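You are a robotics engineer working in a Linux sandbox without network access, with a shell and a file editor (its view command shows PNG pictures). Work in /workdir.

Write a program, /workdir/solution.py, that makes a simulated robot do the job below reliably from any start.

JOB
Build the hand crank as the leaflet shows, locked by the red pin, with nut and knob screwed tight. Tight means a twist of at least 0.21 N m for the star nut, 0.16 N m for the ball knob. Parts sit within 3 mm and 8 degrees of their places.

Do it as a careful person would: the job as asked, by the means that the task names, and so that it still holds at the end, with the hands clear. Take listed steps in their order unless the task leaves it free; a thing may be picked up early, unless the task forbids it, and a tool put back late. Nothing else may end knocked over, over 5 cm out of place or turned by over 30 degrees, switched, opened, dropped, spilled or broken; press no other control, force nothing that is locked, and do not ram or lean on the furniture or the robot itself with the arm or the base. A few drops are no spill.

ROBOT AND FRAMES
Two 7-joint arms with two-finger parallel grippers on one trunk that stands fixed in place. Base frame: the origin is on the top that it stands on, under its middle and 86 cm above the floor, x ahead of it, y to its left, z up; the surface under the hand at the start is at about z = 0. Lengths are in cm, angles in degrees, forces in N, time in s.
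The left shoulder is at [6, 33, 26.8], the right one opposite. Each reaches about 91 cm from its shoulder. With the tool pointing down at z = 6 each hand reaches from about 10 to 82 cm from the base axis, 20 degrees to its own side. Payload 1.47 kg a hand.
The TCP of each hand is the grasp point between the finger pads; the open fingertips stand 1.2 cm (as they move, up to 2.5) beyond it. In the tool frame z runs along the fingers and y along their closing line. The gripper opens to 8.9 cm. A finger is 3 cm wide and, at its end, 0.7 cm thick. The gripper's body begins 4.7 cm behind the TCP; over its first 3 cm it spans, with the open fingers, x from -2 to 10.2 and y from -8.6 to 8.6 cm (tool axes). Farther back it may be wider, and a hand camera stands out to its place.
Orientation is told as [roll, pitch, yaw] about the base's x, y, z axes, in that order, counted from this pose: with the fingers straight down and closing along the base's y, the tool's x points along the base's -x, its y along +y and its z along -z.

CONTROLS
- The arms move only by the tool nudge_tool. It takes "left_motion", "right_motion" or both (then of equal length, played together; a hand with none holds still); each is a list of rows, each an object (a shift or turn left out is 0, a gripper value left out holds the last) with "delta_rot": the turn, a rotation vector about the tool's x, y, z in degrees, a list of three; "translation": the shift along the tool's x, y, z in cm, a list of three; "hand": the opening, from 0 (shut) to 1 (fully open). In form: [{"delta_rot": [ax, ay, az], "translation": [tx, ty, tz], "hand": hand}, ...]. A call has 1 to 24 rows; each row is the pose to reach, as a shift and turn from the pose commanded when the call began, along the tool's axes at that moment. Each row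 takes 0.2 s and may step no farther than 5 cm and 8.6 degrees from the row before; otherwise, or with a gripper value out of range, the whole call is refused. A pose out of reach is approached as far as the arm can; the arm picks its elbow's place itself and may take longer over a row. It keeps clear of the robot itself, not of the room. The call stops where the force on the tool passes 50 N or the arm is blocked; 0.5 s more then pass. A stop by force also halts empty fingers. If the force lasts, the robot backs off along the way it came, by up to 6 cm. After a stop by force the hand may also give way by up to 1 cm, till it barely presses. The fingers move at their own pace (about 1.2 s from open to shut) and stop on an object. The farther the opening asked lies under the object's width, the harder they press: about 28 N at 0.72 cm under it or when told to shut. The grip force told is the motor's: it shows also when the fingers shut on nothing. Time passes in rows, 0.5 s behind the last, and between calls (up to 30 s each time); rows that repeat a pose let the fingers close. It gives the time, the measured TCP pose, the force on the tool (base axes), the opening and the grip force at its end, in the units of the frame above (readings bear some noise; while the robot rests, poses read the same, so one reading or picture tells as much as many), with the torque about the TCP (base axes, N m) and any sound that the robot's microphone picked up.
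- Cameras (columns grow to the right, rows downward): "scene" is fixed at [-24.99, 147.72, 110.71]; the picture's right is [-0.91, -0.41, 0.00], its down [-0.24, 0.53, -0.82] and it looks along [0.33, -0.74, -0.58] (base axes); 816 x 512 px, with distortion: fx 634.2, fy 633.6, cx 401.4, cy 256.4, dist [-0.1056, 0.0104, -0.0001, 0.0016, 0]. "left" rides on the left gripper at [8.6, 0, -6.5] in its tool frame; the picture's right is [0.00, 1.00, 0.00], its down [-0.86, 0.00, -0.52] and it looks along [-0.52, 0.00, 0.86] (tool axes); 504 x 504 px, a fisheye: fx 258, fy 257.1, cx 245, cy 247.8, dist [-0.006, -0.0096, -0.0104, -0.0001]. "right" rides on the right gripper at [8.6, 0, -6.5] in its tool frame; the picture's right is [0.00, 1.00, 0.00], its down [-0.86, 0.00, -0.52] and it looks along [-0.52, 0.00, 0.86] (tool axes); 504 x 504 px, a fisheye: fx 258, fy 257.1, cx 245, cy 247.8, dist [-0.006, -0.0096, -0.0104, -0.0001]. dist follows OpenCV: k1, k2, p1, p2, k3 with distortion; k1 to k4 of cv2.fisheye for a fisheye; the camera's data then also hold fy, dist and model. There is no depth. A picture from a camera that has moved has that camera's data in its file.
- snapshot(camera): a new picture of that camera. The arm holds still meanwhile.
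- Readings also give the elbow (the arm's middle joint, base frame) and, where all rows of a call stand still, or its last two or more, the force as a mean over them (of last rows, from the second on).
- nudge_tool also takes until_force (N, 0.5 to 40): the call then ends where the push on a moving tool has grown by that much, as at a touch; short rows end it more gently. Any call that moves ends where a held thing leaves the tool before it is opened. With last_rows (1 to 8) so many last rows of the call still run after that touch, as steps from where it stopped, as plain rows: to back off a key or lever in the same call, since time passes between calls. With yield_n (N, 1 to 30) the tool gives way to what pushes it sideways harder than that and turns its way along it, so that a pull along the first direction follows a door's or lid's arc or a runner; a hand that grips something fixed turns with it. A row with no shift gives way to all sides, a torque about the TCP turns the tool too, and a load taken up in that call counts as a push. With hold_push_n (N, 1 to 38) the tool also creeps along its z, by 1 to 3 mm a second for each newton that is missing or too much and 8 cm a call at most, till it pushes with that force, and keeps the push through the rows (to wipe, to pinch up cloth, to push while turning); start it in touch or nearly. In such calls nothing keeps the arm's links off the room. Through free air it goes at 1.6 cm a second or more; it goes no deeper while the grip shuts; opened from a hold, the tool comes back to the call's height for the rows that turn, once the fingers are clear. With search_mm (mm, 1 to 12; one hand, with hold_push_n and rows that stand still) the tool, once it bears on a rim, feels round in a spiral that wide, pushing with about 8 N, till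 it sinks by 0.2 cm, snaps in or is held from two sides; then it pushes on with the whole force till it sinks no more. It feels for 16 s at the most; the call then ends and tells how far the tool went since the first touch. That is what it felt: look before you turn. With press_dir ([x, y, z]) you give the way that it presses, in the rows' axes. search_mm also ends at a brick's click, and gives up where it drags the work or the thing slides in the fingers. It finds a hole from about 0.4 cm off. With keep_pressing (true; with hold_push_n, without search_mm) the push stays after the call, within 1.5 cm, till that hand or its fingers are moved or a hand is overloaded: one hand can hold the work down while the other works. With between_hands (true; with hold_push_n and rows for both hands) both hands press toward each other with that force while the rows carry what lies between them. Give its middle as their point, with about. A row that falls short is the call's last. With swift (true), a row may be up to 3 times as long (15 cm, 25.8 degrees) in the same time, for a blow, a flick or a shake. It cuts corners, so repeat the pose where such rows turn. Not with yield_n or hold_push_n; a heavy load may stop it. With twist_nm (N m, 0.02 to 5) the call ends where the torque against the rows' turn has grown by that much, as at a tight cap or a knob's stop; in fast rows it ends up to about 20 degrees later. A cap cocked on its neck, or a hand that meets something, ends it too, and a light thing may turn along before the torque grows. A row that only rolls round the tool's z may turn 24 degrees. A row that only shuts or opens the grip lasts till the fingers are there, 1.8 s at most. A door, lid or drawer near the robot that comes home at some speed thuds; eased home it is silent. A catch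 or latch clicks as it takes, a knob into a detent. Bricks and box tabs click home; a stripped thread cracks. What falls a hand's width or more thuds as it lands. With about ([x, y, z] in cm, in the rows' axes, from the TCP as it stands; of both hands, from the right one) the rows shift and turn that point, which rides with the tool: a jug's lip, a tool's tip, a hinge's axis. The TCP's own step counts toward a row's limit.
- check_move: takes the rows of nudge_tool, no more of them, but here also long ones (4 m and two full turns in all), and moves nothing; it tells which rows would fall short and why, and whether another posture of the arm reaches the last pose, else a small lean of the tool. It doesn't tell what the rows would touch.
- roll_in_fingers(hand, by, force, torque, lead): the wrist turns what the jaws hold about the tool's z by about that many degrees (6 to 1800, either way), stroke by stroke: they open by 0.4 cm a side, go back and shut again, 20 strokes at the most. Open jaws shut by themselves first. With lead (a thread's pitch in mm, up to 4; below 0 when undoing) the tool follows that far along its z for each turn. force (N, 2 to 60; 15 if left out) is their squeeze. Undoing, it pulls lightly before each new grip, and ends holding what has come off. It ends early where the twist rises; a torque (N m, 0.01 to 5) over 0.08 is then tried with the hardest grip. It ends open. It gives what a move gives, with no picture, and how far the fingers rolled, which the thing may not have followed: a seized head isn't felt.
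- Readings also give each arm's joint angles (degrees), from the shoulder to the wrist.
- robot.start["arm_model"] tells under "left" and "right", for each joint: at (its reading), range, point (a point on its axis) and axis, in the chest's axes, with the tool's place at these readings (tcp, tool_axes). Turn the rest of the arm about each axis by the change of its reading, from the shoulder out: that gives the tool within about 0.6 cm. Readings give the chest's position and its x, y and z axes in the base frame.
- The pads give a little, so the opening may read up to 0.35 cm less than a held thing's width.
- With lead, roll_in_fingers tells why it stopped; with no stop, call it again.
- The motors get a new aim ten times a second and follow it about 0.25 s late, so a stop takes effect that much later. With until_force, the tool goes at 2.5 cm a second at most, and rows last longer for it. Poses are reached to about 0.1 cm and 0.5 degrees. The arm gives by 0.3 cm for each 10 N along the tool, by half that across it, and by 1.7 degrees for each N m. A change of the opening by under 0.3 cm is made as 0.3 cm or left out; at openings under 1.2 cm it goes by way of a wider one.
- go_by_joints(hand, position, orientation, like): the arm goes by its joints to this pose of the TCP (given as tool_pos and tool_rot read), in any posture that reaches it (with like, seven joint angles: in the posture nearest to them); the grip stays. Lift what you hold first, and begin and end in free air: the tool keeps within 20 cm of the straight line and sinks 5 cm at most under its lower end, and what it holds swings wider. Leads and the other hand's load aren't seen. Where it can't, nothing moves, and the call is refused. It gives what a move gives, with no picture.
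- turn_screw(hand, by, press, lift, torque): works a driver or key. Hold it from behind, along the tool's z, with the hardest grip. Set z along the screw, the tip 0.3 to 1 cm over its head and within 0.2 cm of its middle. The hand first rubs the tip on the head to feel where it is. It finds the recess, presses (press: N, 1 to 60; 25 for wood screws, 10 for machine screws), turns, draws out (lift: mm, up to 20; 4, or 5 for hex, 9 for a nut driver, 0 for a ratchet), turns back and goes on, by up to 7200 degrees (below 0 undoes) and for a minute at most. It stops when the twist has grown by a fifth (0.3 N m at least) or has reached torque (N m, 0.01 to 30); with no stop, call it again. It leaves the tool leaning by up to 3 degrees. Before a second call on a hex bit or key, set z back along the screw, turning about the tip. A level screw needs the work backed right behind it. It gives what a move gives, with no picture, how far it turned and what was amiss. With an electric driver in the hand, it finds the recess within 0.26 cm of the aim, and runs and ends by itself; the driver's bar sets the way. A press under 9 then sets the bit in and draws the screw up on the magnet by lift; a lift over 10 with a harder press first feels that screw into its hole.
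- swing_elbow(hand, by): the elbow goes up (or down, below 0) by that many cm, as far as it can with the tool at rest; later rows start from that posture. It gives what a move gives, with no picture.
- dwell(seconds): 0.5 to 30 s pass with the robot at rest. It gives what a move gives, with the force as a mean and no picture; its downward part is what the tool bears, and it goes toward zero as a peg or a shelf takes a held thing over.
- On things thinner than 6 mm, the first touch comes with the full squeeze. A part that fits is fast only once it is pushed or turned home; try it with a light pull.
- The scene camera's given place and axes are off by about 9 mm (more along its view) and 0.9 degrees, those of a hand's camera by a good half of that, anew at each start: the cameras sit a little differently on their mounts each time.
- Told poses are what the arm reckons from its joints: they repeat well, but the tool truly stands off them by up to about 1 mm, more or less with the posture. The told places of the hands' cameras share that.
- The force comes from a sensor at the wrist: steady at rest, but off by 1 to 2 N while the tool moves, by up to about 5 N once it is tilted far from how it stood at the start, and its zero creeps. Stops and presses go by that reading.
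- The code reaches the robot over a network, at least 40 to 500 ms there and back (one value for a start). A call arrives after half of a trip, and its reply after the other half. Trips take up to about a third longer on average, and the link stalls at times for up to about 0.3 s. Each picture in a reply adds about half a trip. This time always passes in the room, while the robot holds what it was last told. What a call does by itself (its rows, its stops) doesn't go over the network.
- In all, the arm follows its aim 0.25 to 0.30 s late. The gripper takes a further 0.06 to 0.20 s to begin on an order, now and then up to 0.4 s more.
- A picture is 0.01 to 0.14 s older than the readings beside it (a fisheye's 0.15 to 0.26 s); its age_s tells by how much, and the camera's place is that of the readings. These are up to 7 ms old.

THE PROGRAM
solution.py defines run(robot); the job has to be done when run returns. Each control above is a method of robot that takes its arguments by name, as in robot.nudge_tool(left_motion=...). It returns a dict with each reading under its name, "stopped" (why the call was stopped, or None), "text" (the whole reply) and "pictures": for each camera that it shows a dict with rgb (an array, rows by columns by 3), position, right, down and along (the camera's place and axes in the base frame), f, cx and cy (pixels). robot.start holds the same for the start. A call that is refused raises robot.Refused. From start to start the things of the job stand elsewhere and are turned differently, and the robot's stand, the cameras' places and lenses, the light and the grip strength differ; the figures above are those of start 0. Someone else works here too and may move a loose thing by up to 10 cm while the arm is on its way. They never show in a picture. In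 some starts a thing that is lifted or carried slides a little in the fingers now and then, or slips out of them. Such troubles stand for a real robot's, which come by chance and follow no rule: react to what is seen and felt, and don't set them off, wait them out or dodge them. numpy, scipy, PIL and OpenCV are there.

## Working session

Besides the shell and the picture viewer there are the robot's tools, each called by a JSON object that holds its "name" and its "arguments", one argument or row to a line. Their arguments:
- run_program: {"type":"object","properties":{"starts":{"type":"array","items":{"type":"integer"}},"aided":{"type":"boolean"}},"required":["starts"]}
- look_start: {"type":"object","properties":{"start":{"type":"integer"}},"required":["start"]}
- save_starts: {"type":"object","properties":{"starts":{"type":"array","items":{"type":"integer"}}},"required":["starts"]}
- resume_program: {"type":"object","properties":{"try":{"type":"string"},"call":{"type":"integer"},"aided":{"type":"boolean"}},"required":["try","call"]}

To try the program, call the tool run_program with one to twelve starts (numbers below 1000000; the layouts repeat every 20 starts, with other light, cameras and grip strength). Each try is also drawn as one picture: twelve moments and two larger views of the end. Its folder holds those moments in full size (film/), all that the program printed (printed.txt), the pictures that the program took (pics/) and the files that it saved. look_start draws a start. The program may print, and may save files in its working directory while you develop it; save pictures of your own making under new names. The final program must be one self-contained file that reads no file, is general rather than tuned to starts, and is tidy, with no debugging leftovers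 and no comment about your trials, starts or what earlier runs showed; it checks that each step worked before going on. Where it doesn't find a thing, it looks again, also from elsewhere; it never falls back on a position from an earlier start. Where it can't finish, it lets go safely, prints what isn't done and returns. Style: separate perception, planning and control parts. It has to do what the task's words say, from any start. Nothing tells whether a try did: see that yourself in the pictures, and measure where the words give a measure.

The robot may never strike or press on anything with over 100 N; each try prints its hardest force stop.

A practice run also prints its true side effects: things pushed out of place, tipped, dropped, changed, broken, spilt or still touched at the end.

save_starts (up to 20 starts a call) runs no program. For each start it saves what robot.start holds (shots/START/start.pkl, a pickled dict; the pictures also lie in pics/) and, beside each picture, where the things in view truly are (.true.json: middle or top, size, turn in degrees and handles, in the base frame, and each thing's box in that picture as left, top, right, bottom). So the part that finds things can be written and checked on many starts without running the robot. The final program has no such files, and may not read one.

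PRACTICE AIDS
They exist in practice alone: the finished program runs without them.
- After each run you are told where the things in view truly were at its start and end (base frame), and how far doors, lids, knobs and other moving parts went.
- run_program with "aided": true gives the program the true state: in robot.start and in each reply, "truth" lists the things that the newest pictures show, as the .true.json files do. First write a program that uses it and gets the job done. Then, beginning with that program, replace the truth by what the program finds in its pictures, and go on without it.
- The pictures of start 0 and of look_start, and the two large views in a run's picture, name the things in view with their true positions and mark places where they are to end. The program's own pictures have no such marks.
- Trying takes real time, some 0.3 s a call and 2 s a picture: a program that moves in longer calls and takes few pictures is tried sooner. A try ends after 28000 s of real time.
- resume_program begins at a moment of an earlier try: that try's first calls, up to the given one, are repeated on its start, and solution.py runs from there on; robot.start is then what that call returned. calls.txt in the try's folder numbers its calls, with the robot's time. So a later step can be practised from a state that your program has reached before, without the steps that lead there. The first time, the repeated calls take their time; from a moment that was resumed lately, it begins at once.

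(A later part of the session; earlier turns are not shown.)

{"name": "resume_program", "arguments": {
  "try": "004_start1",
  "call": 115,
  "aided": true
}}

```text
start 1: the program ran to its end; ended at 199 s after 42 calls; force stops 0; side effects: crank arm is still touched; picture: runs/013_start1/film.png
truly, at the start (base frame, cm): bronze thrust washer middle [26.8, 38.0, 4.3], turned -90.0 degrees; brass bushing middle [30.3, 45.5, 5.2], turned -90.0 degrees; chain sprocket middle [38.3, 39.0, 5.1], turned -90.0 degrees; crank arm middle [41.8, 2.2, 4.5], turned -90.0 degrees; steel top washer middle [25.8, 30.0, 4.2], turned -90.0 degrees; lock pin middle [31.3, -3.5, 6.9], turned -90.0 degrees; star nut middle [26.3, 12.0, 4.1], turned -90.0 degrees; ball knob middle [28.3, 4.0, 5.3], turned -90.0 degrees; nut middle [58.4, 41.8, 37.6], turned 102.0 degrees; wing nut middle [58.4, 32.0, 38.1], turned 102.0 degrees; plywood sample middle [30.0, 61.0, 0.6], turned 90.0 degrees; bottom third sixteen-drawer parts cabinet drawer middle [61.3, 40.2, 38.9], slid to 0.0 (shut 0.0, open 12.5); bottom right sixteen-drawer parts cabinet drawer middle [61.3, 30.5, 38.9], slid to 0.0 (shut 0.0, open 12.5); crank mount middle [36.3, 21.0, 8.1], turned -90.0 degrees; crank leaflet middle [58.0, 18.0, 13.0], turned -90.0 degrees; crank parts board middle [34.3, 21.0, 4.3], turned -90.0 degrees
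truly, at the end (base frame, cm): bronze thrust washer middle [36.3, 26.0, 6.8], turned -90.0 degrees; brass bushing middle [36.3, 26.0, 8.9], turned -91.0 degrees; chain sprocket middle [36.3, 26.0, 11.4], turned -91.0 degrees; crank arm middle [36.2, 20.2, 12.7], turned -91.0 degrees; steel top washer middle [25.8, 30.0, 4.2], turned -90.0 degrees; lock pin middle [31.3, -3.5, 6.9], turned -90.0 degrees; star nut middle [26.3, 12.0, 4.1], turned -90.0 degrees; ball knob middle [28.3, 4.0, 5.3], turned -90.0 degrees; crank mount middle [36.3, 21.0, 8.1], turned -90.0 degrees; crank parts board middle [34.3, 21.0, 4.3], turned -90.0 degrees; crank leaflet middle [58.0, 18.0, 13.0], turned -90.0 degrees; nail middle [56.0, -25.0, 8.1], slid to 0.0 (shut 0.0, open 3.6); burred steel strip middle [41.0, -25.0, 0.3], turned 86.0 degrees; block with a started nail middle [56.0, -25.0, 3.2], turned 83.0 degrees; corded drill middle [39.1, -50.1, 3.1], turned 180.0 degrees; drill chuck middle [50.6, -43.5, 3.1], turned to 0.0 degrees (shut 0.0, open 360.0)
truly, parts that move: bottom third sixteen-drawer parts cabinet drawer slides from 0 (shut) to 125 (open) mm: 0 at the start, 0 to 0 on the way, 0 at the end; bottom right sixteen-drawer parts cabinet drawer slides from 0 (shut) to 125 (open) mm: 0 at the start, 0 to 0 on the way, 0 at the end; nail slides from 0 (shut) to 36 (open) mm: 0 at the start, 0 to 0 on the way, 0 at the end; drill chuck turns from 0 (shut) to 360 (open) degrees: 0 at the start, 0 to 0 on the way, 0 at the end
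push 150.2 [36.28, 26.05, 14.56] [0.0, 0.0, -90.1] [-1.8, 0.9, 4.3] [0.06, 0.06, 0.0] 2.4 28.0
push 151.5 [36.31, 26.03, 14.53] [0.0, 0.0, -90.1] [-3.0, 1.5, 9.9] [0.06, 0.16, 0.02] 2.4 27.5
push 152.8 [36.38, 26.03, 14.32] [0.3, -0.1, -90.1] [-1.6, -0.2, 11.3] [-0.04, 0.1, 0.01] 2.4 27.6
push 154.1 [36.41, 26.02, 14.3] [0.1, -0.1, -90.1] [-3.3, 0.5, 17.6] [0.1, 0.24, 0.01] 2.4 28.0
push 155.3 [36.41, 26.01, 14.26] [0.0, 0.0, -90.2] [-4.1, 1.8, 23.2] [0.02, 0.28, 0.0] 2.4 28.2
push 156.6 [36.42, 26.01, 14.24] [0.2, -0.1, -90.2] [-2.9, -0.4, 24.3] [0.02, 0.25, 0.02] 2.4 28.3
push 157.9 [36.43, 26.01, 14.23] [0.2, -0.1, -90.2] [-3.7, -0.1, 26.3] [-0.02, 0.28, 0.04] 2.4 28.0
push 159.2 [36.46, 26.0, 14.2] [-0.1, 0.1, -90.1] [-2.6, 3.4, 27.9] [-0.02, 0.24, 0.01] 2.4 27.5
unload 160.4 [36.47, 26.01, 14.19] [-0.3, 0.0, -90.2] [-0.9, -2.1, 12.7] [-0.1, 0.06, 0.05] 2.4 27.7
unload 161.7 [36.44, 26.04, 14.2] [-0.1, -0.1, -90.2] [0.0, -0.8, 6.9] [-0.11, 0.08, 0.01] 2.4 27.8
unload 163.0 [36.45, 26.05, 14.2] [-0.2, -0.2, -90.3] [0.2, -0.8, 3.3] [-0.16, 0.05, 0.01] 2.4 28.2
unload 164.2 [36.41, 26.04, 14.2] [-0.2, 0.2, -90.2] [0.4, -0.6, 0.6] [-0.09, 0.0, 0.01] 2.4 28.2
unload 165.5 [36.41, 26.04, 14.2] [-0.3, 0.3, -90.3] [0.0, -0.3, 0.4] [-0.06, 0.01, 0.0] 2.4 27.8
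      TRUE chain sprocket [36.4, 26.0, 11.4] -90.0 2 [9.5, 13.4]
      TRUE crank mount [36.3, 21.0, 8.1] -90.0 0 [3.3, 12.9]
arm grip 184.2 [41.86, 8.0, 5.82] [-0.3, 0.1, -89.7] [0.1, -0.1, 0.3] [0.08, 0.03, 0.0] 4.4 27.0
arm up 185.9 [41.87, 7.98, 8.87] [-0.3, 0.2, -89.6] [0.4, 0.1, -1.5] [0.05, 0.06, 0.0] 4.4 27.3
      TRUE crank arm [41.8, 2.2, 7.5] -90.0 0 [6.3, 8.8]
arm over 194.1 [36.32, 25.95, 15.73] [0.0, -0.1, -90.3] [0.7, 0.4, 0.0] [0.02, -0.04, 0.0] 4.4 27.7
      TRUE crank arm [36.2, 20.1, 14.4] -91.0 0 [13.1, 15.7]
   EXTRA stopped in row 20 (left hand): TOUCH
arm down 199.1 [36.31, 25.99, 14.07] [0.0, -0.1, -90.3] [1.4, 0.3, -0.2] [0.04, 0.04, 0.0] 4.4 26.9
      TRUE crank arm [36.2, 20.2, 12.7] -91.0 0 [11.4, 14.0]
```

```bash
cd /workdir; ls; ls dev runs; cat dev/lib0.py; cat dev/e5.py
```

```text
dev
mont.py
pics
runs
shots
solution.py
start0
v
dev:
ba.py
c7.npy
e1.py
e2.py
e3.py
e4.py
e5.py
lib0.py
meas.py
vw.py

runs:
002_start1
003_start7
004_start1
005_start1
006_start1
007_start1
008_start1
009_start1
010_start1
011_start1
012_start1
013_start1
import numpy as np, cv2, pickle, math
from scipy.spatial.transform import Rotation as Rot
R0=np.diag([-1.,1,-1])
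def rpy(r,p,y): return Rot.from_euler('xyz',[r,p,y],degrees=True).as_matrix()@R0
def extra(d):
    t=' | '.join(l for l in d['text'].split('\n') if not l.startswith(('clock','left_','right_','chest','left joints allow','right joints allow')))
    return t.replace("the force on the tool changed by as much as was asked; the commanded pose now lies on the row's line, as far along as the tool got",'TOUCH').replace('; the commanded pose is now the measured one','')
class H:
    def __init__(s,robot,side,st):
        s.r=robot;s.side=side;s.st=st
        s.cp,s.cR=s.pose()
    def pose(s):
        d=s.st['last']
        return np.array(d[s.side+'_tool_pos'],float),rpy(*d[s.side+'_tool_rot'])
    def rd(s,k): return s.st['last'][s.side+'_'+k]
    def rows(s,p,R,step=4.0,ang=8.0,hand=None):
        t=s.cR.T@(np.array(p,float)-s.cp); rv=Rot.from_matrix(s.cR.T@R).as_rotvec(degrees=True)
        n=max(1,math.ceil(np.linalg.norm(t)/step),math.ceil(np.linalg.norm(rv)/ang))
        return t,rv,n
    def move(s,p,R=None,step=4.0,ang=8.0,hand=None,hold=0,**kw):
        R=s.cR if R is None else R
        while True:
            t,rv,n=s.rows(p,R,step,ang)
            m=min(n,24-hold)
            rows=[{'translation':(t*(i+1)/n).tolist(),'delta_rot':(rv*(i+1)/n).tolist()} for i in range(m)]
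            if m==n: rows+= [dict(rows[-1]) for _ in range(hold)]
            if hand is not None:
                for r in rows: r['hand']=hand
            d=s.r.nudge_tool(**{s.side+'_motion':rows},**kw)
            s.st['last']=d
            ex=extra(d)
            if ex: print('   EXTRA',ex)
            if d['stopped'] or 'short' in ex or 'reach' in ex or kw.get('hold_push_n'):
                s.cp,s.cR=s.pose(); return d
            s.cp=s.cp+s.cR@(t*m/n); s.cR=s.cR@Rot.from_rotvec(rv*m/n,degrees=True).as_matrix()
            if m==n: return d
    def grip(s,gap,n=1):
        d=s.r.nudge_tool(**{s.side+'_motion':[{'hand':min(1,gap/8.9)}]*n}); s.st['last']=d
        if extra(d): print('   EXTRA',extra(d))
    def call(s,name,**kw):
        d=getattr(s.r,name)(**kw); s.st['last']=d; print('   ',name,extra(d)); s.cp,s.cR=s.pose(); return d
    def fine(s,p,R=None):
        R=s.cR if R is None else R
        s.move(p,R)
        for i in range(3):
            q,Q=s.pose()
            if np.linalg.norm(q-p)<.025: break
            s.cp,s.cR=q,Q
            s.move(p,R)
    def show(s,tag=''):
        d=s.st['last']
        print(tag,d['clock'],*[s.rd(k) for k in ['tool_pos','tool_rot','contact_force','wrist_torque','finger_gap','grasp_force']])
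    def snap(s,name,cam=None):
        cam=cam or s.side
        d=s.r.snapshot(camera=cam)
        p=dict(d['pictures'][cam]); p['read']={k:v for k,v in s.st['last'].items() if k not in('pictures','text')}
        p['truth']=d.get('truth')
        pickle.dump(p,open(name+'.pkl','wb'))
        return d
def setup(robot):
    st={'last':robot.start}
    return H(robot,'left',st),H(robot,'right',st)
def truth(d):
    return {t['name']:t for t in d['truth']}

def tr(d,*names):
    for t in d['truth']:
        if any(n in t['name'] for n in names): print('      TRUE',t['name'],t['centre'],t.get('yaw'),t.get('tilt'),t.get('foot_top_z'))
def inc(L,t,rv=(0,0,0),n=2,hold=1,**kw):
    q,Q=L.pose(); t=Q.T@np.array(t,float); rv=Q.T@np.array(rv,float)
    rows=[{'translation':(t*(i+1)/n).tolist(),'delta_rot':(rv*(i+1)/n).tolist()} for i in range(n)]
    d=L.r.nudge_tool(left_motion=rows+[rows[-1]]*hold,**kw); L.st['last']=d; L.cp,L.cR=L.pose()
    if extra(d): print('   EXTRA',extra(d))
    return d
def press(L,Y,zg,f0,F=30,c=4.,n=40):
    stuck=0
    for k in range(n):
        f=np.array(L.rd('contact_force'))-f0; q,Q=L.pose()
        dz=min(.3,(F-f[2])*.03)
        e=Rot.from_matrix(Y@Q.T).as_rotvec(degrees=True); e[2]=0
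        inc(L,[f[0]*.02,f[1]*.02,-dz],e,about=[0,0,c]); L.show('push')
        stuck=stuck+1 if q[2]-L.pose()[0][2]<.04 and L.rd('contact_force')[2]>F-8 else 0
        if stuck>=3: break
    for k in range(5):
        f=np.array(L.rd('contact_force'))-f0; q,Q=L.pose()
        if f[2]<2 and np.hypot(*f[:2])<2: break
        e=Rot.from_matrix(Y@Q.T).as_rotvec(degrees=True); e[2]=0
        inc(L,[f[0]*.02+f[2]*.012,f[1]*.02,f[2]*.025],e,about=[0,0,c]); L.show('unload')
def pick(L,Y,n,xy,z,w):
    L.grip(w+1.5)
    L.move([*L.cp[:2],17],Y); L.move([*xy,17],Y); L.fine([*xy,z+3],Y); L.snap(n+'_a')
    L.fine([*xy,z],Y); L.snap(n+'_b')
    L.grip(0); L.show(n+' grip'); L.snap(n+'_c')
    L.move([*xy,z+3],Y,step=1,hold=1); L.show(n+' up'); tr(L.snap(n+'_d'),n)
def put(L,Y,n,xy,z0,z1,F=3):
    L.move([*L.cp[:2],z0+1],Y); L.move([*xy,z0+1],Y); L.fine([*xy,z0],Y); L.show(n+' over'); tr(L.snap(n+'_e'),n)
    f0=np.array(L.rd('contact_force'))
    while L.cp[2]>z1+.01:
        d=L.move([*xy,max(z1,L.cp[2]-2.4)],Y,step=.1,until_force=F); L.show(n+' down')
        if d['stopped']: break
    tr(L.snap(n+'_g'),n)
    return f0
def rel(L,Y,n,w):
    L.grip(w+1); L.move([*L.cp[:2],17],Y,hold=1); tr(L.snap(n+'_h'),n,'mount')
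def run(robot):
    L,R=setup(robot)
    Y=rpy(0,0,-90); S=(36.3,26.0)
    press(L,Y,0,np.array([.4,0,-1.4])); rel(L,Y,'sprock',2.4)
    pick(L,Y,'arm',(41.8,8.0),3.45+2.35,4.4); f0=put(L,Y,'arm',S,13.2+.2+2.35,8.9+.2+2.35-.4)
```

```bash
cd /workdir; cat dev/vw.py dev/ba.py dev/meas.py; cat runs/004_start1/calls.txt | sed -n 100,135p
```

```text
import pickle,numpy as np,cv2
from PIL import Image
def load(p): return pickle.load(open(p,'rb'))
def project(cam,P):
    P=np.asarray(P,float); d=P-np.array(cam['position'])
    x=d@np.array(cam['right']);y=d@np.array(cam['down']);z=d@np.array(cam['along'])
    k=cam['dist']
    if cam['model']=='fisheye':
        r=np.hypot(x,y)+1e-12; th=np.arctan2(r,z); t2=th*th
        s=th*(1+t2*(k[0]+t2*(k[1]+t2*(k[2]+t2*k[3]))))/r
        return np.stack([cam['cx']+cam['f']*x*s,cam['cy']+cam['fy']*y*s],-1)
    x=x/z;y=y/z;r2=x*x+y*y;s=1+r2*(k[0]+r2*(k[1]+r2*k[4]))
    return np.stack([cam['cx']+cam['f']*(x*s+2*k[2]*x*y+k[3]*(r2+2*x*x)),cam['cy']+cam['fy']*(y*s+k[2]*(r2+2*y*y)+2*k[3]*x*y)],-1)
def plane(cam,c,u,v,w,h,res):
    a=(np.arange(int(w*res))+.5)/res-w/2;b=(np.arange(int(h*res))+.5)/res-h/2
    P=np.array(c)+a[None,:,None]*np.array(u)+b[:,None,None]*np.array(v)
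    q=project(cam,P).astype(np.float32)
    return cv2.remap(cam['rgb'],q[...,0],q[...,1],cv2.INTER_CUBIC)
def grid(ims,n,path):
    ims=list(ims)
    while len(ims)%n: ims.append(ims[0]*0)
    Image.fromarray(np.vstack([np.hstack(ims[i:i+n]) for i in range(0,len(ims),n)])).save(path)
from vw import *
import glob,sys
from scipy.optimize import least_squares
from scipy.spatial.transform import Rotation as Rot
def axes(c): return np.stack([c['right'],c['down'],c['along']],1)
def rays(c,uv):
    x=(uv[...,0]-c['cx'])/c['f'];y=(uv[...,1]-c['cy'])/c['fy'];td=np.hypot(x,y)+1e-12;k=c['dist'];t=td.copy()
    for _ in range(8):
        t2=t*t;t=td/(1+t2*(k[0]+t2*(k[1]+t2*(k[2]+t2*k[3]))))
    return np.stack([x/td*np.sin(t),y/td*np.sin(t),np.cos(t)],-1)
def corr(c,p):
    A=axes(c);c=dict(c);c['position']=c['position']+A@p[:3];B=A@Rot.from_rotvec(p[3:6],degrees=True).as_matrix()
    c['right'],c['down'],c['along']=B.T;return c
def calib(C,z0=3.3,ctr=(30,21),W=90):
    res=12;sift=cv2.SIFT_create(contrastThreshold=0.008)
    F=[]
    for c in C:
        im=plane(c,[*ctr,z0],[1,0,0],[0,1,0],W,W,res)
        a=(np.arange(W*res)+.5)/res-W/2
        P=np.stack([*np.meshgrid(a+ctr[0],a+ctr[1]),np.full((W*res,)*2,z0)],-1);q=project(c,P)
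        m=(np.hypot(q[...,0]-c['cx'],q[...,1]-c['cy'])<235)&(q[...,1]<385)&~((q[...,1]>275)&(abs(q[...,0]-c['cx'])>70))
        k,d=sift.detectAndCompute(cv2.cvtColor(im,cv2.COLOR_RGB2GRAY),m.astype(np.uint8))
        xy=(np.array([x.pt for x in k])+.5)/res-W/2+ctr
        F.append((xy,d,rays(c,project(c,np.c_[xy,np.full(len(xy),z0)]))))
    M=[]
    bf=cv2.BFMatcher()
    for i in range(len(C)):
        for j in range(i):
            for m,n in bf.knnMatch(F[i][1],F[j][1],k=2):
                if m.distance<.7*n.distance and np.linalg.norm(F[i][0][m.queryIdx]-F[j][0][m.trainIdx])<4:
                    M.append((i,j,*F[i][2][m.queryIdx],*F[j][2][m.trainIdx]))
    M=np.array(M);I=M[:,0].astype(int);J=M[:,1].astype(int)
    def f(p,full=False):
        D=[corr(c,p) for c in C];A=np.array([axes(c) for c in D]);O=np.array([c['position'] for c in D])
        a=np.einsum('nij,nj->ni',A[I],M[:,2:5]);b=np.einsum('nij,nj->ni',A[J],M[:,5:8])
        w=O[J]-O[I];ab=(a*b).sum(1);s=((a*w).sum(1)-ab*(b*w).sum(1))/(1-ab*ab+1e-9);t=(ab*(a*w).sum(1)-(b*w).sum(1))/(1-ab*ab+1e-9)
        n=np.cross(a,b);n/=np.linalg.norm(n,axis=1)[:,None]
        r=(w*n).sum(1)/(np.maximum(s,5)+np.maximum(t,5))*2*258
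        if full: return r,O[I]+a*s[:,None]
        return np.r_[r,p[:3]/.5,p[3:]/.5]
    r=least_squares(f,np.zeros(6),loss='cauchy',f_scale=.7)
    e,P=f(r.x,True)
    return r.x,e,P
if __name__=='__main__':
    C=[load(p) for p in sorted(glob.glob('../runs/003_start7/*.pkl'))]
    x,e,P=calib(C)
    print(x,len(e),np.median(abs(e)),np.histogram(P[:,2],np.arange(-1,5,.1)))
    np.save('c7.npy',x)
    print(C[0]['position'],C[0]['right'],C[0]['read']['left_tool_pos'])
from ba import *
x=np.load('c7.npy')
def get(n):
    c=corr(load(f'../runs/003_start7/{n}.pkl'),x);c['position']=c['position']+[0,0,.35];c['rgb']=(255*(c['rgb']/255.)**.7).astype(np.uint8);return c
def gridl(im,res,st=1):
    im=im.copy();h,w=im.shape[:2]
    for i in np.arange(-20,20,st):
        for j in np.arange(-20,20,st):
            cv2.circle(im,(int(round(w/2-.5+i*res)),int(round(h/2-.5+j*res))),2 if i%1==0 and j%1==0 else 1,(0,255,0) if i or j else (255,0,255),-1)
    return im
def top(n,p,w=6,h=6,res=80): return gridl(plane(get(n),p,[1,0,0],[0,-1,0],w,h,res),res,.5)
def side(n,p,w=6,h=6,res=80):
    c=get(n);d=np.array(p)-c['position'];d[2]=0;d/=np.linalg.norm(d)
    return gridl(plane(c,p,[d[1],-d[0],0],[0,0,-1],w,h,res),res,.5)
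if __name__=='__main__':
  grid([top('bronze_90',[25.3,45.5,7.08]),top('bronze_90',[21.8,38,4.5]),top('spindle_90',[20.8,30,4.4]),top('steel_45',[20.8,30,4.4]),
  top('sprocket_90',[33.3,39,7.0]),top('sprocket_90',[33.3,39,4.0]),top('spindle_90',[33.3,39,7.0]),top('spindle_90',[33.3,39,4.0]),
  top('stud_90',[36.8,8,5.1]),top('hub_90',[36.8,8,5.1]),top('knob_90',[21.3,12,4.9]),top('nut_90',[21.3,12,4.9])],4,'../v/a.png')
100 129.6 s nudge_tool
101 129.7 s snapshot
102 131.3 s nudge_tool
103 131.4 s snapshot
104 133.0 s nudge_tool
105 133.2 s snapshot
106 134.3 s nudge_tool
107 135.8 s nudge_tool
108 136.7 s nudge_tool
109 137.5 s nudge_tool
110 138.4 s nudge_tool
111 139.2 s nudge_tool
112 139.4 s snapshot
113 144.9 s nudge_tool
114 145.8 s nudge_tool
115 149.0 s nudge_tool
116 149.1 s snapshot
117 157.7 s nudge_tool
118 159.0 s nudge_tool
119 159.1 s snapshot
120 176.3 s nudge_tool
121 177.5 s nudge_tool
122 177.6 s snapshot
123 194.9 s nudge_tool
124 196.0 s nudge_tool
125 196.2 s snapshot
126 213.5 s nudge_tool
127 214.6 s nudge_tool
128 214.7 s snapshot
129 225.3 s nudge_tool
130 226.6 s nudge_tool
131 226.7 s snapshot
132 233.7 s nudge_tool
133 234.9 s nudge_tool
134 235.0 s snapshot
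135 242.5 s nudge_tool
```

View /workdir/start0/pics/000_scene.png

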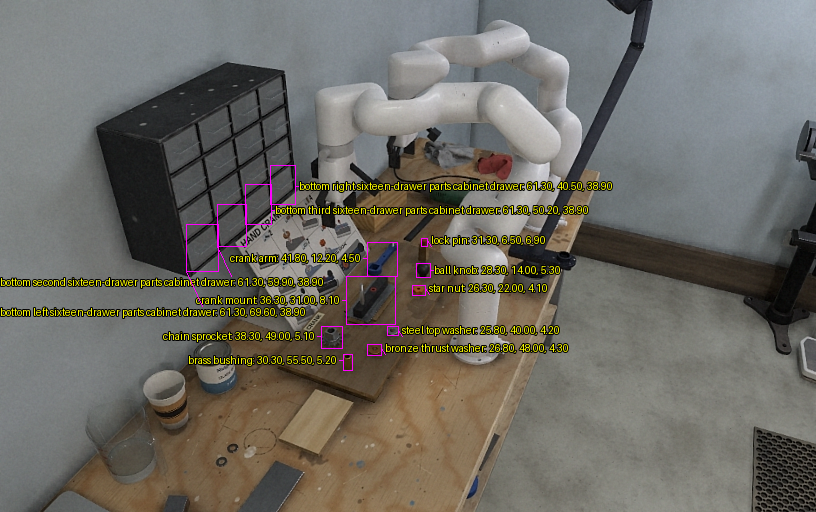

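```bash
cd /workdir; ls v runs/002_start1 runs/004_start1 | head -120; cat runs/012_start1/printed.txt | cut -c1-170 | head -60
```

```text
runs/002_start1:
calls.txt
film
film.png
leaf0.pkl
leaf1.pkl
leaf10.pkl
leaf11.pkl
leaf2.pkl
leaf3.pkl
leaf4.pkl
leaf5.pkl
leaf6.pkl
leaf7.pkl
leaf8.pkl
leaf9.pkl
pics
printed.txt
solution.py

runs/004_start1:
bronze_a.pkl
bronze_b.pkl
bronze_c.pkl
bronze_d.pkl
bronze_e.pkl
bronze_g.pkl
bronze_h.pkl
bushing_a.pkl
bushing_b.pkl
bushing_c.pkl
bushing_d.pkl
bushing_e.pkl
bushing_g.pkl
bushing_h.pkl
calls.txt
film
film.png
pics
printed.txt
solution.py
sprocket_a.pkl
sprocket_b.pkl
sprocket_c.pkl
sprocket_d.pkl
sprocket_e.pkl
sprocket_f.pkl

v:
a.png
m_left_0.png
m_left_12.png
m_left_18.png
m_left_6.png
m_right_0.png
m_right_12.png
m_right_18.png
m_right_6.png
m_scene_0.png
m_scene_12.png
m_scene_18.png
m_scene_6.png
push 150.4 [36.25, 26.01, 14.57] [0.2, 0.1, -90.1] [-0.1, 0.7, 3.1] [0.1, 0.01, -0.02] 2.4 28.1
push 151.9 [36.25, 26.01, 14.56] [0.3, 0.0, -90.0] [-1.5, 1.8, 9.1] [0.07, 0.06, 0.01] 2.4 27.4
push 153.4 [36.26, 26.0, 14.4] [0.5, -0.1, -90.1] [-0.2, -0.1, 11.0] [-0.01, 0.02, 0.01] 2.4 27.6
push 154.8 [36.21, 25.99, 14.12] [0.7, -0.1, -90.0] [1.8, 0.2, 11.3] [-0.02, -0.04, 0.02] 2.4 27.4
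push 156.3 [36.21, 26.01, 13.84] [0.7, -0.1, -90.0] [1.4, 0.4, 11.8] [-0.01, -0.02, 0.0] 2.4 27.2
push 157.8 [36.21, 26.01, 13.57] [0.9, -0.1, -90.0] [3.2, 1.1, 12.3] [0.02, -0.05, 0.02] 2.4 27.7
push 159.2 [36.21, 26.01, 13.53] [1.0, -0.1, -90.0] [0.0, 1.9, 17.7] [0.0, -0.05, 0.0] 2.4 27.4
push 160.5 [36.21, 26.01, 13.53] [1.2, -0.2, -90.1] [0.0, 0.1, 21.1] [-0.01, -0.05, -0.01] 2.4 28.1
  circle 163.4 [36.22, 26.02, 13.51] [1.3, -0.2, -90.1] [-0.7, 0.3, 21.6] [-0.08, -0.16, -0.02] 2.4 27.8
push 164.5 [36.22, 26.01, 13.51] [1.3, -0.2, -90.1] [-1.6, 0.7, 23.8] [-0.07, -0.11, -0.01] 2.4 28.0
  circle 167.4 [36.22, 26.02, 13.49] [1.3, -0.2, -90.1] [-1.4, -0.1, 23.5] [-0.04, -0.11, -0.02] 2.4 28.0
push 168.5 [36.22, 26.02, 13.49] [1.4, -0.2, -90.1] [-1.4, -0.1, 23.5] [-0.05, -0.11, -0.03] 2.4 28.3
  circle 171.3 [36.22, 26.02, 13.47] [1.4, -0.2, -90.1] [-1.3, -0.2, 23.7] [-0.03, -0.09, -0.01] 2.4 27.9
push 172.4 [36.2, 26.01, 13.47] [1.6, -0.2, -90.1] [0.3, 0.3, 22.6] [0.03, -0.19, -0.01] 2.4 28.5
  circle 175.3 [36.19, 25.99, 13.43] [1.6, -0.2, -90.1] [0.5, -0.2, 22.4] [0.05, -0.2, -0.01] 2.4 27.9
push 176.3 [36.19, 25.99, 13.43] [1.6, -0.2, -90.1] [0.5, -0.2, 22.3] [0.04, -0.2, -0.02] 2.4 28.0
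  circle 179.2 [36.19, 25.99, 13.41] [1.6, -0.2, -90.1] [0.2, 0.3, 22.3] [0.03, -0.2, 0.0] 2.4 27.7
push 180.3 [36.19, 25.99, 13.41] [1.6, -0.1, -90.1] [-0.5, 0.8, 24.5] [0.06, -0.18, 0.02] 2.4 27.9
  circle 183.2 [36.19, 25.99, 13.39] [1.6, -0.2, -90.1] [-0.5, 0.3, 24.8] [0.03, -0.16, -0.01] 2.4 27.5
push 184.2 [36.19, 25.99, 13.39] [1.6, -0.2, -90.1] [-0.3, 0.3, 24.7] [0.03, -0.14, -0.02] 2.4 27.9
  circle 187.1 [36.19, 25.99, 13.38] [1.6, -0.2, -90.1] [-0.3, 0.9, 24.7] [-0.04, -0.18, -0.01] 2.4 27.7
push 188.2 [36.19, 25.99, 13.38] [1.6, -0.2, -90.1] [-0.3, 0.8, 24.7] [-0.05, -0.19, -0.01] 2.4 28.4
  circle 191.0 [36.18, 25.99, 13.37] [1.6, -0.2, -90.2] [-0.1, -0.4, 24.8] [0.01, -0.11, -0.04] 2.4 27.6
push 192.1 [36.18, 25.99, 13.37] [1.6, -0.2, -90.1] [0.0, -0.2, 24.9] [0.0, -0.1, -0.04] 2.4 27.6
  circle 195.0 [36.16, 25.98, 13.37] [1.7, -0.2, -90.1] [1.1, 0.5, 22.3] [-0.05, -0.2, -0.04] 2.4 27.7
push 196.1 [36.17, 25.98, 13.37] [1.6, -0.2, -90.1] [-0.3, 1.3, 24.9] [-0.03, -0.16, 0.0] 2.4 27.7
  circle 198.9 [36.18, 25.99, 13.35] [1.6, -0.2, -90.1] [-0.6, 0.0, 24.8] [-0.02, -0.18, -0.02] 2.4 27.9
push 200.0 [36.18, 25.99, 13.35] [1.6, -0.2, -90.1] [-0.6, 0.1, 24.8] [-0.02, -0.19, -0.03] 2.4 28.4
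  circle 202.9 [36.18, 25.99, 13.33] [1.7, -0.2, -90.1] [-0.2, 1.0, 24.8] [-0.04, -0.22, -0.02] 2.4 27.8
push 204.0 [36.18, 25.99, 13.33] [1.7, -0.2, -90.1] [-0.2, 0.8, 24.9] [-0.03, -0.22, 0.01] 2.4 28.1
  circle 206.8 [36.17, 26.0, 13.32] [1.7, -0.2, -90.2] [0.8, 0.1, 22.3] [-0.07, -0.22, -0.06] 2.4 27.6
push 207.9 [36.17, 25.99, 13.33] [1.6, -0.2, -90.1] [-0.4, 1.3, 24.8] [-0.04, -0.16, -0.04] 2.4 28.0
  circle 210.8 [36.19, 26.03, 13.32] [1.6, -0.2, -90.2] [-0.3, 0.1, 24.8] [-0.03, -0.17, -0.03] 2.4 28.0
push 211.9 [36.19, 26.03, 13.32] [1.6, -0.2, -90.1] [-0.4, 0.1, 24.9] [-0.01, -0.18, -0.03] 2.4 28.0
  circle 214.8 [36.18, 26.03, 13.29] [1.6, -0.2, -90.1] [1.1, -0.3, 22.2] [-0.02, -0.21, -0.05] 2.4 27.5
push 215.8 [36.19, 26.02, 13.29] [1.6, -0.2, -90.1] [-0.2, 0.9, 25.1] [0.01, -0.16, -0.03] 2.4 27.9
  circle 218.7 [36.19, 26.03, 13.29] [1.7, -0.2, -90.1] [0.1, 0.5, 25.0] [0.01, -0.17, -0.02] 2.4 28.0
push 219.8 [36.19, 26.03, 13.29] [1.7, -0.2, -90.1] [0.0, 0.6, 24.9] [0.0, -0.18, -0.01] 2.4 27.8
  circle 222.6 [36.19, 26.03, 13.29] [1.6, -0.2, -90.1] [-0.3, 0.1, 25.0] [-0.01, -0.14, -0.04] 2.4 27.8
push 223.7 [36.19, 26.03, 13.29] [1.6, -0.2, -90.1] [-0.3, -0.1, 25.0] [0.0, -0.13, -0.02] 2.4 27.1
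  circle 226.6 [36.19, 26.03, 13.29] [1.6, -0.2, -90.1] [-0.4, 0.1, 24.9] [-0.04, -0.19, -0.03] 2.4 28.0
push 227.6 [36.19, 26.03, 13.29] [1.6, -0.2, -90.1] [-0.4, 0.1, 24.9] [-0.04, -0.2, -0.02] 2.4 27.8
  circle 230.5 [36.19, 26.03, 13.29] [1.6, -0.2, -90.1] [-0.3, -0.3, 24.9] [0.05, -0.18, -0.03] 2.4 28.0
push 231.6 [36.19, 26.03, 13.29] [1.6, -0.2, -90.1] [-0.3, -0.3, 24.9] [0.04, -0.17, -0.02] 2.4 28.1
  circle 234.4 [36.19, 26.03, 13.29] [1.6, -0.2, -90.1] [0.0, 0.0, 24.8] [-0.03, -0.13, -0.03] 2.4 27.5
push 235.5 [36.19, 26.03, 13.29] [1.6, -0.2, -90.1] [0.0, 0.0, 24.8] [-0.01, -0.14, -0.03] 2.4 27.9
  circle 238.4 [36.18, 26.03, 13.28] [1.7, -0.2, -90.1] [0.5, 0.4, 25.2] [0.01, -0.14, -0.02] 2.4 28.0
push 239.5 [36.19, 26.03, 13.28] [1.7, -0.2, -90.1] [0.4, 0.4, 25.0] [0.01, -0.14, 0.0] 2.4 27.8
  circle 242.4 [36.17, 26.03, 13.28] [1.6, -0.2, -90.1] [0.7, -0.2, 22.5] [0.0, -0.22, -0.03] 2.4 28.2
push 243.4 [36.18, 26.02, 13.28] [1.6, -0.1, -90.1] [-0.5, 1.0, 24.9] [0.01, -0.2, -0.01] 2.4 28.2
  circle 246.3 [36.19, 26.03, 13.28] [1.6, -0.2, -90.1] [-0.5, -0.2, 25.3] [0.01, -0.17, -0.02] 2.4 28.0
push 247.4 [36.2, 26.03, 13.28] [1.6, -0.2, -90.1] [-0.5, -0.3, 25.3] [0.02, -0.18, -0.01] 2.4 27.8
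  circle 250.3 [36.19, 26.03, 13.28] [1.6, -0.2, -90.1] [-0.4, 0.1, 24.8] [-0.06, -0.21, -0.01] 2.4 28.5
      TRUE brass bushing [36.3, 26.0, 8.9] -90.0 1 [7.0, 10.8]
      TRUE chain sprocket [36.3, 26.0, 10.7] -90.0 2 [8.7, 12.6]
```

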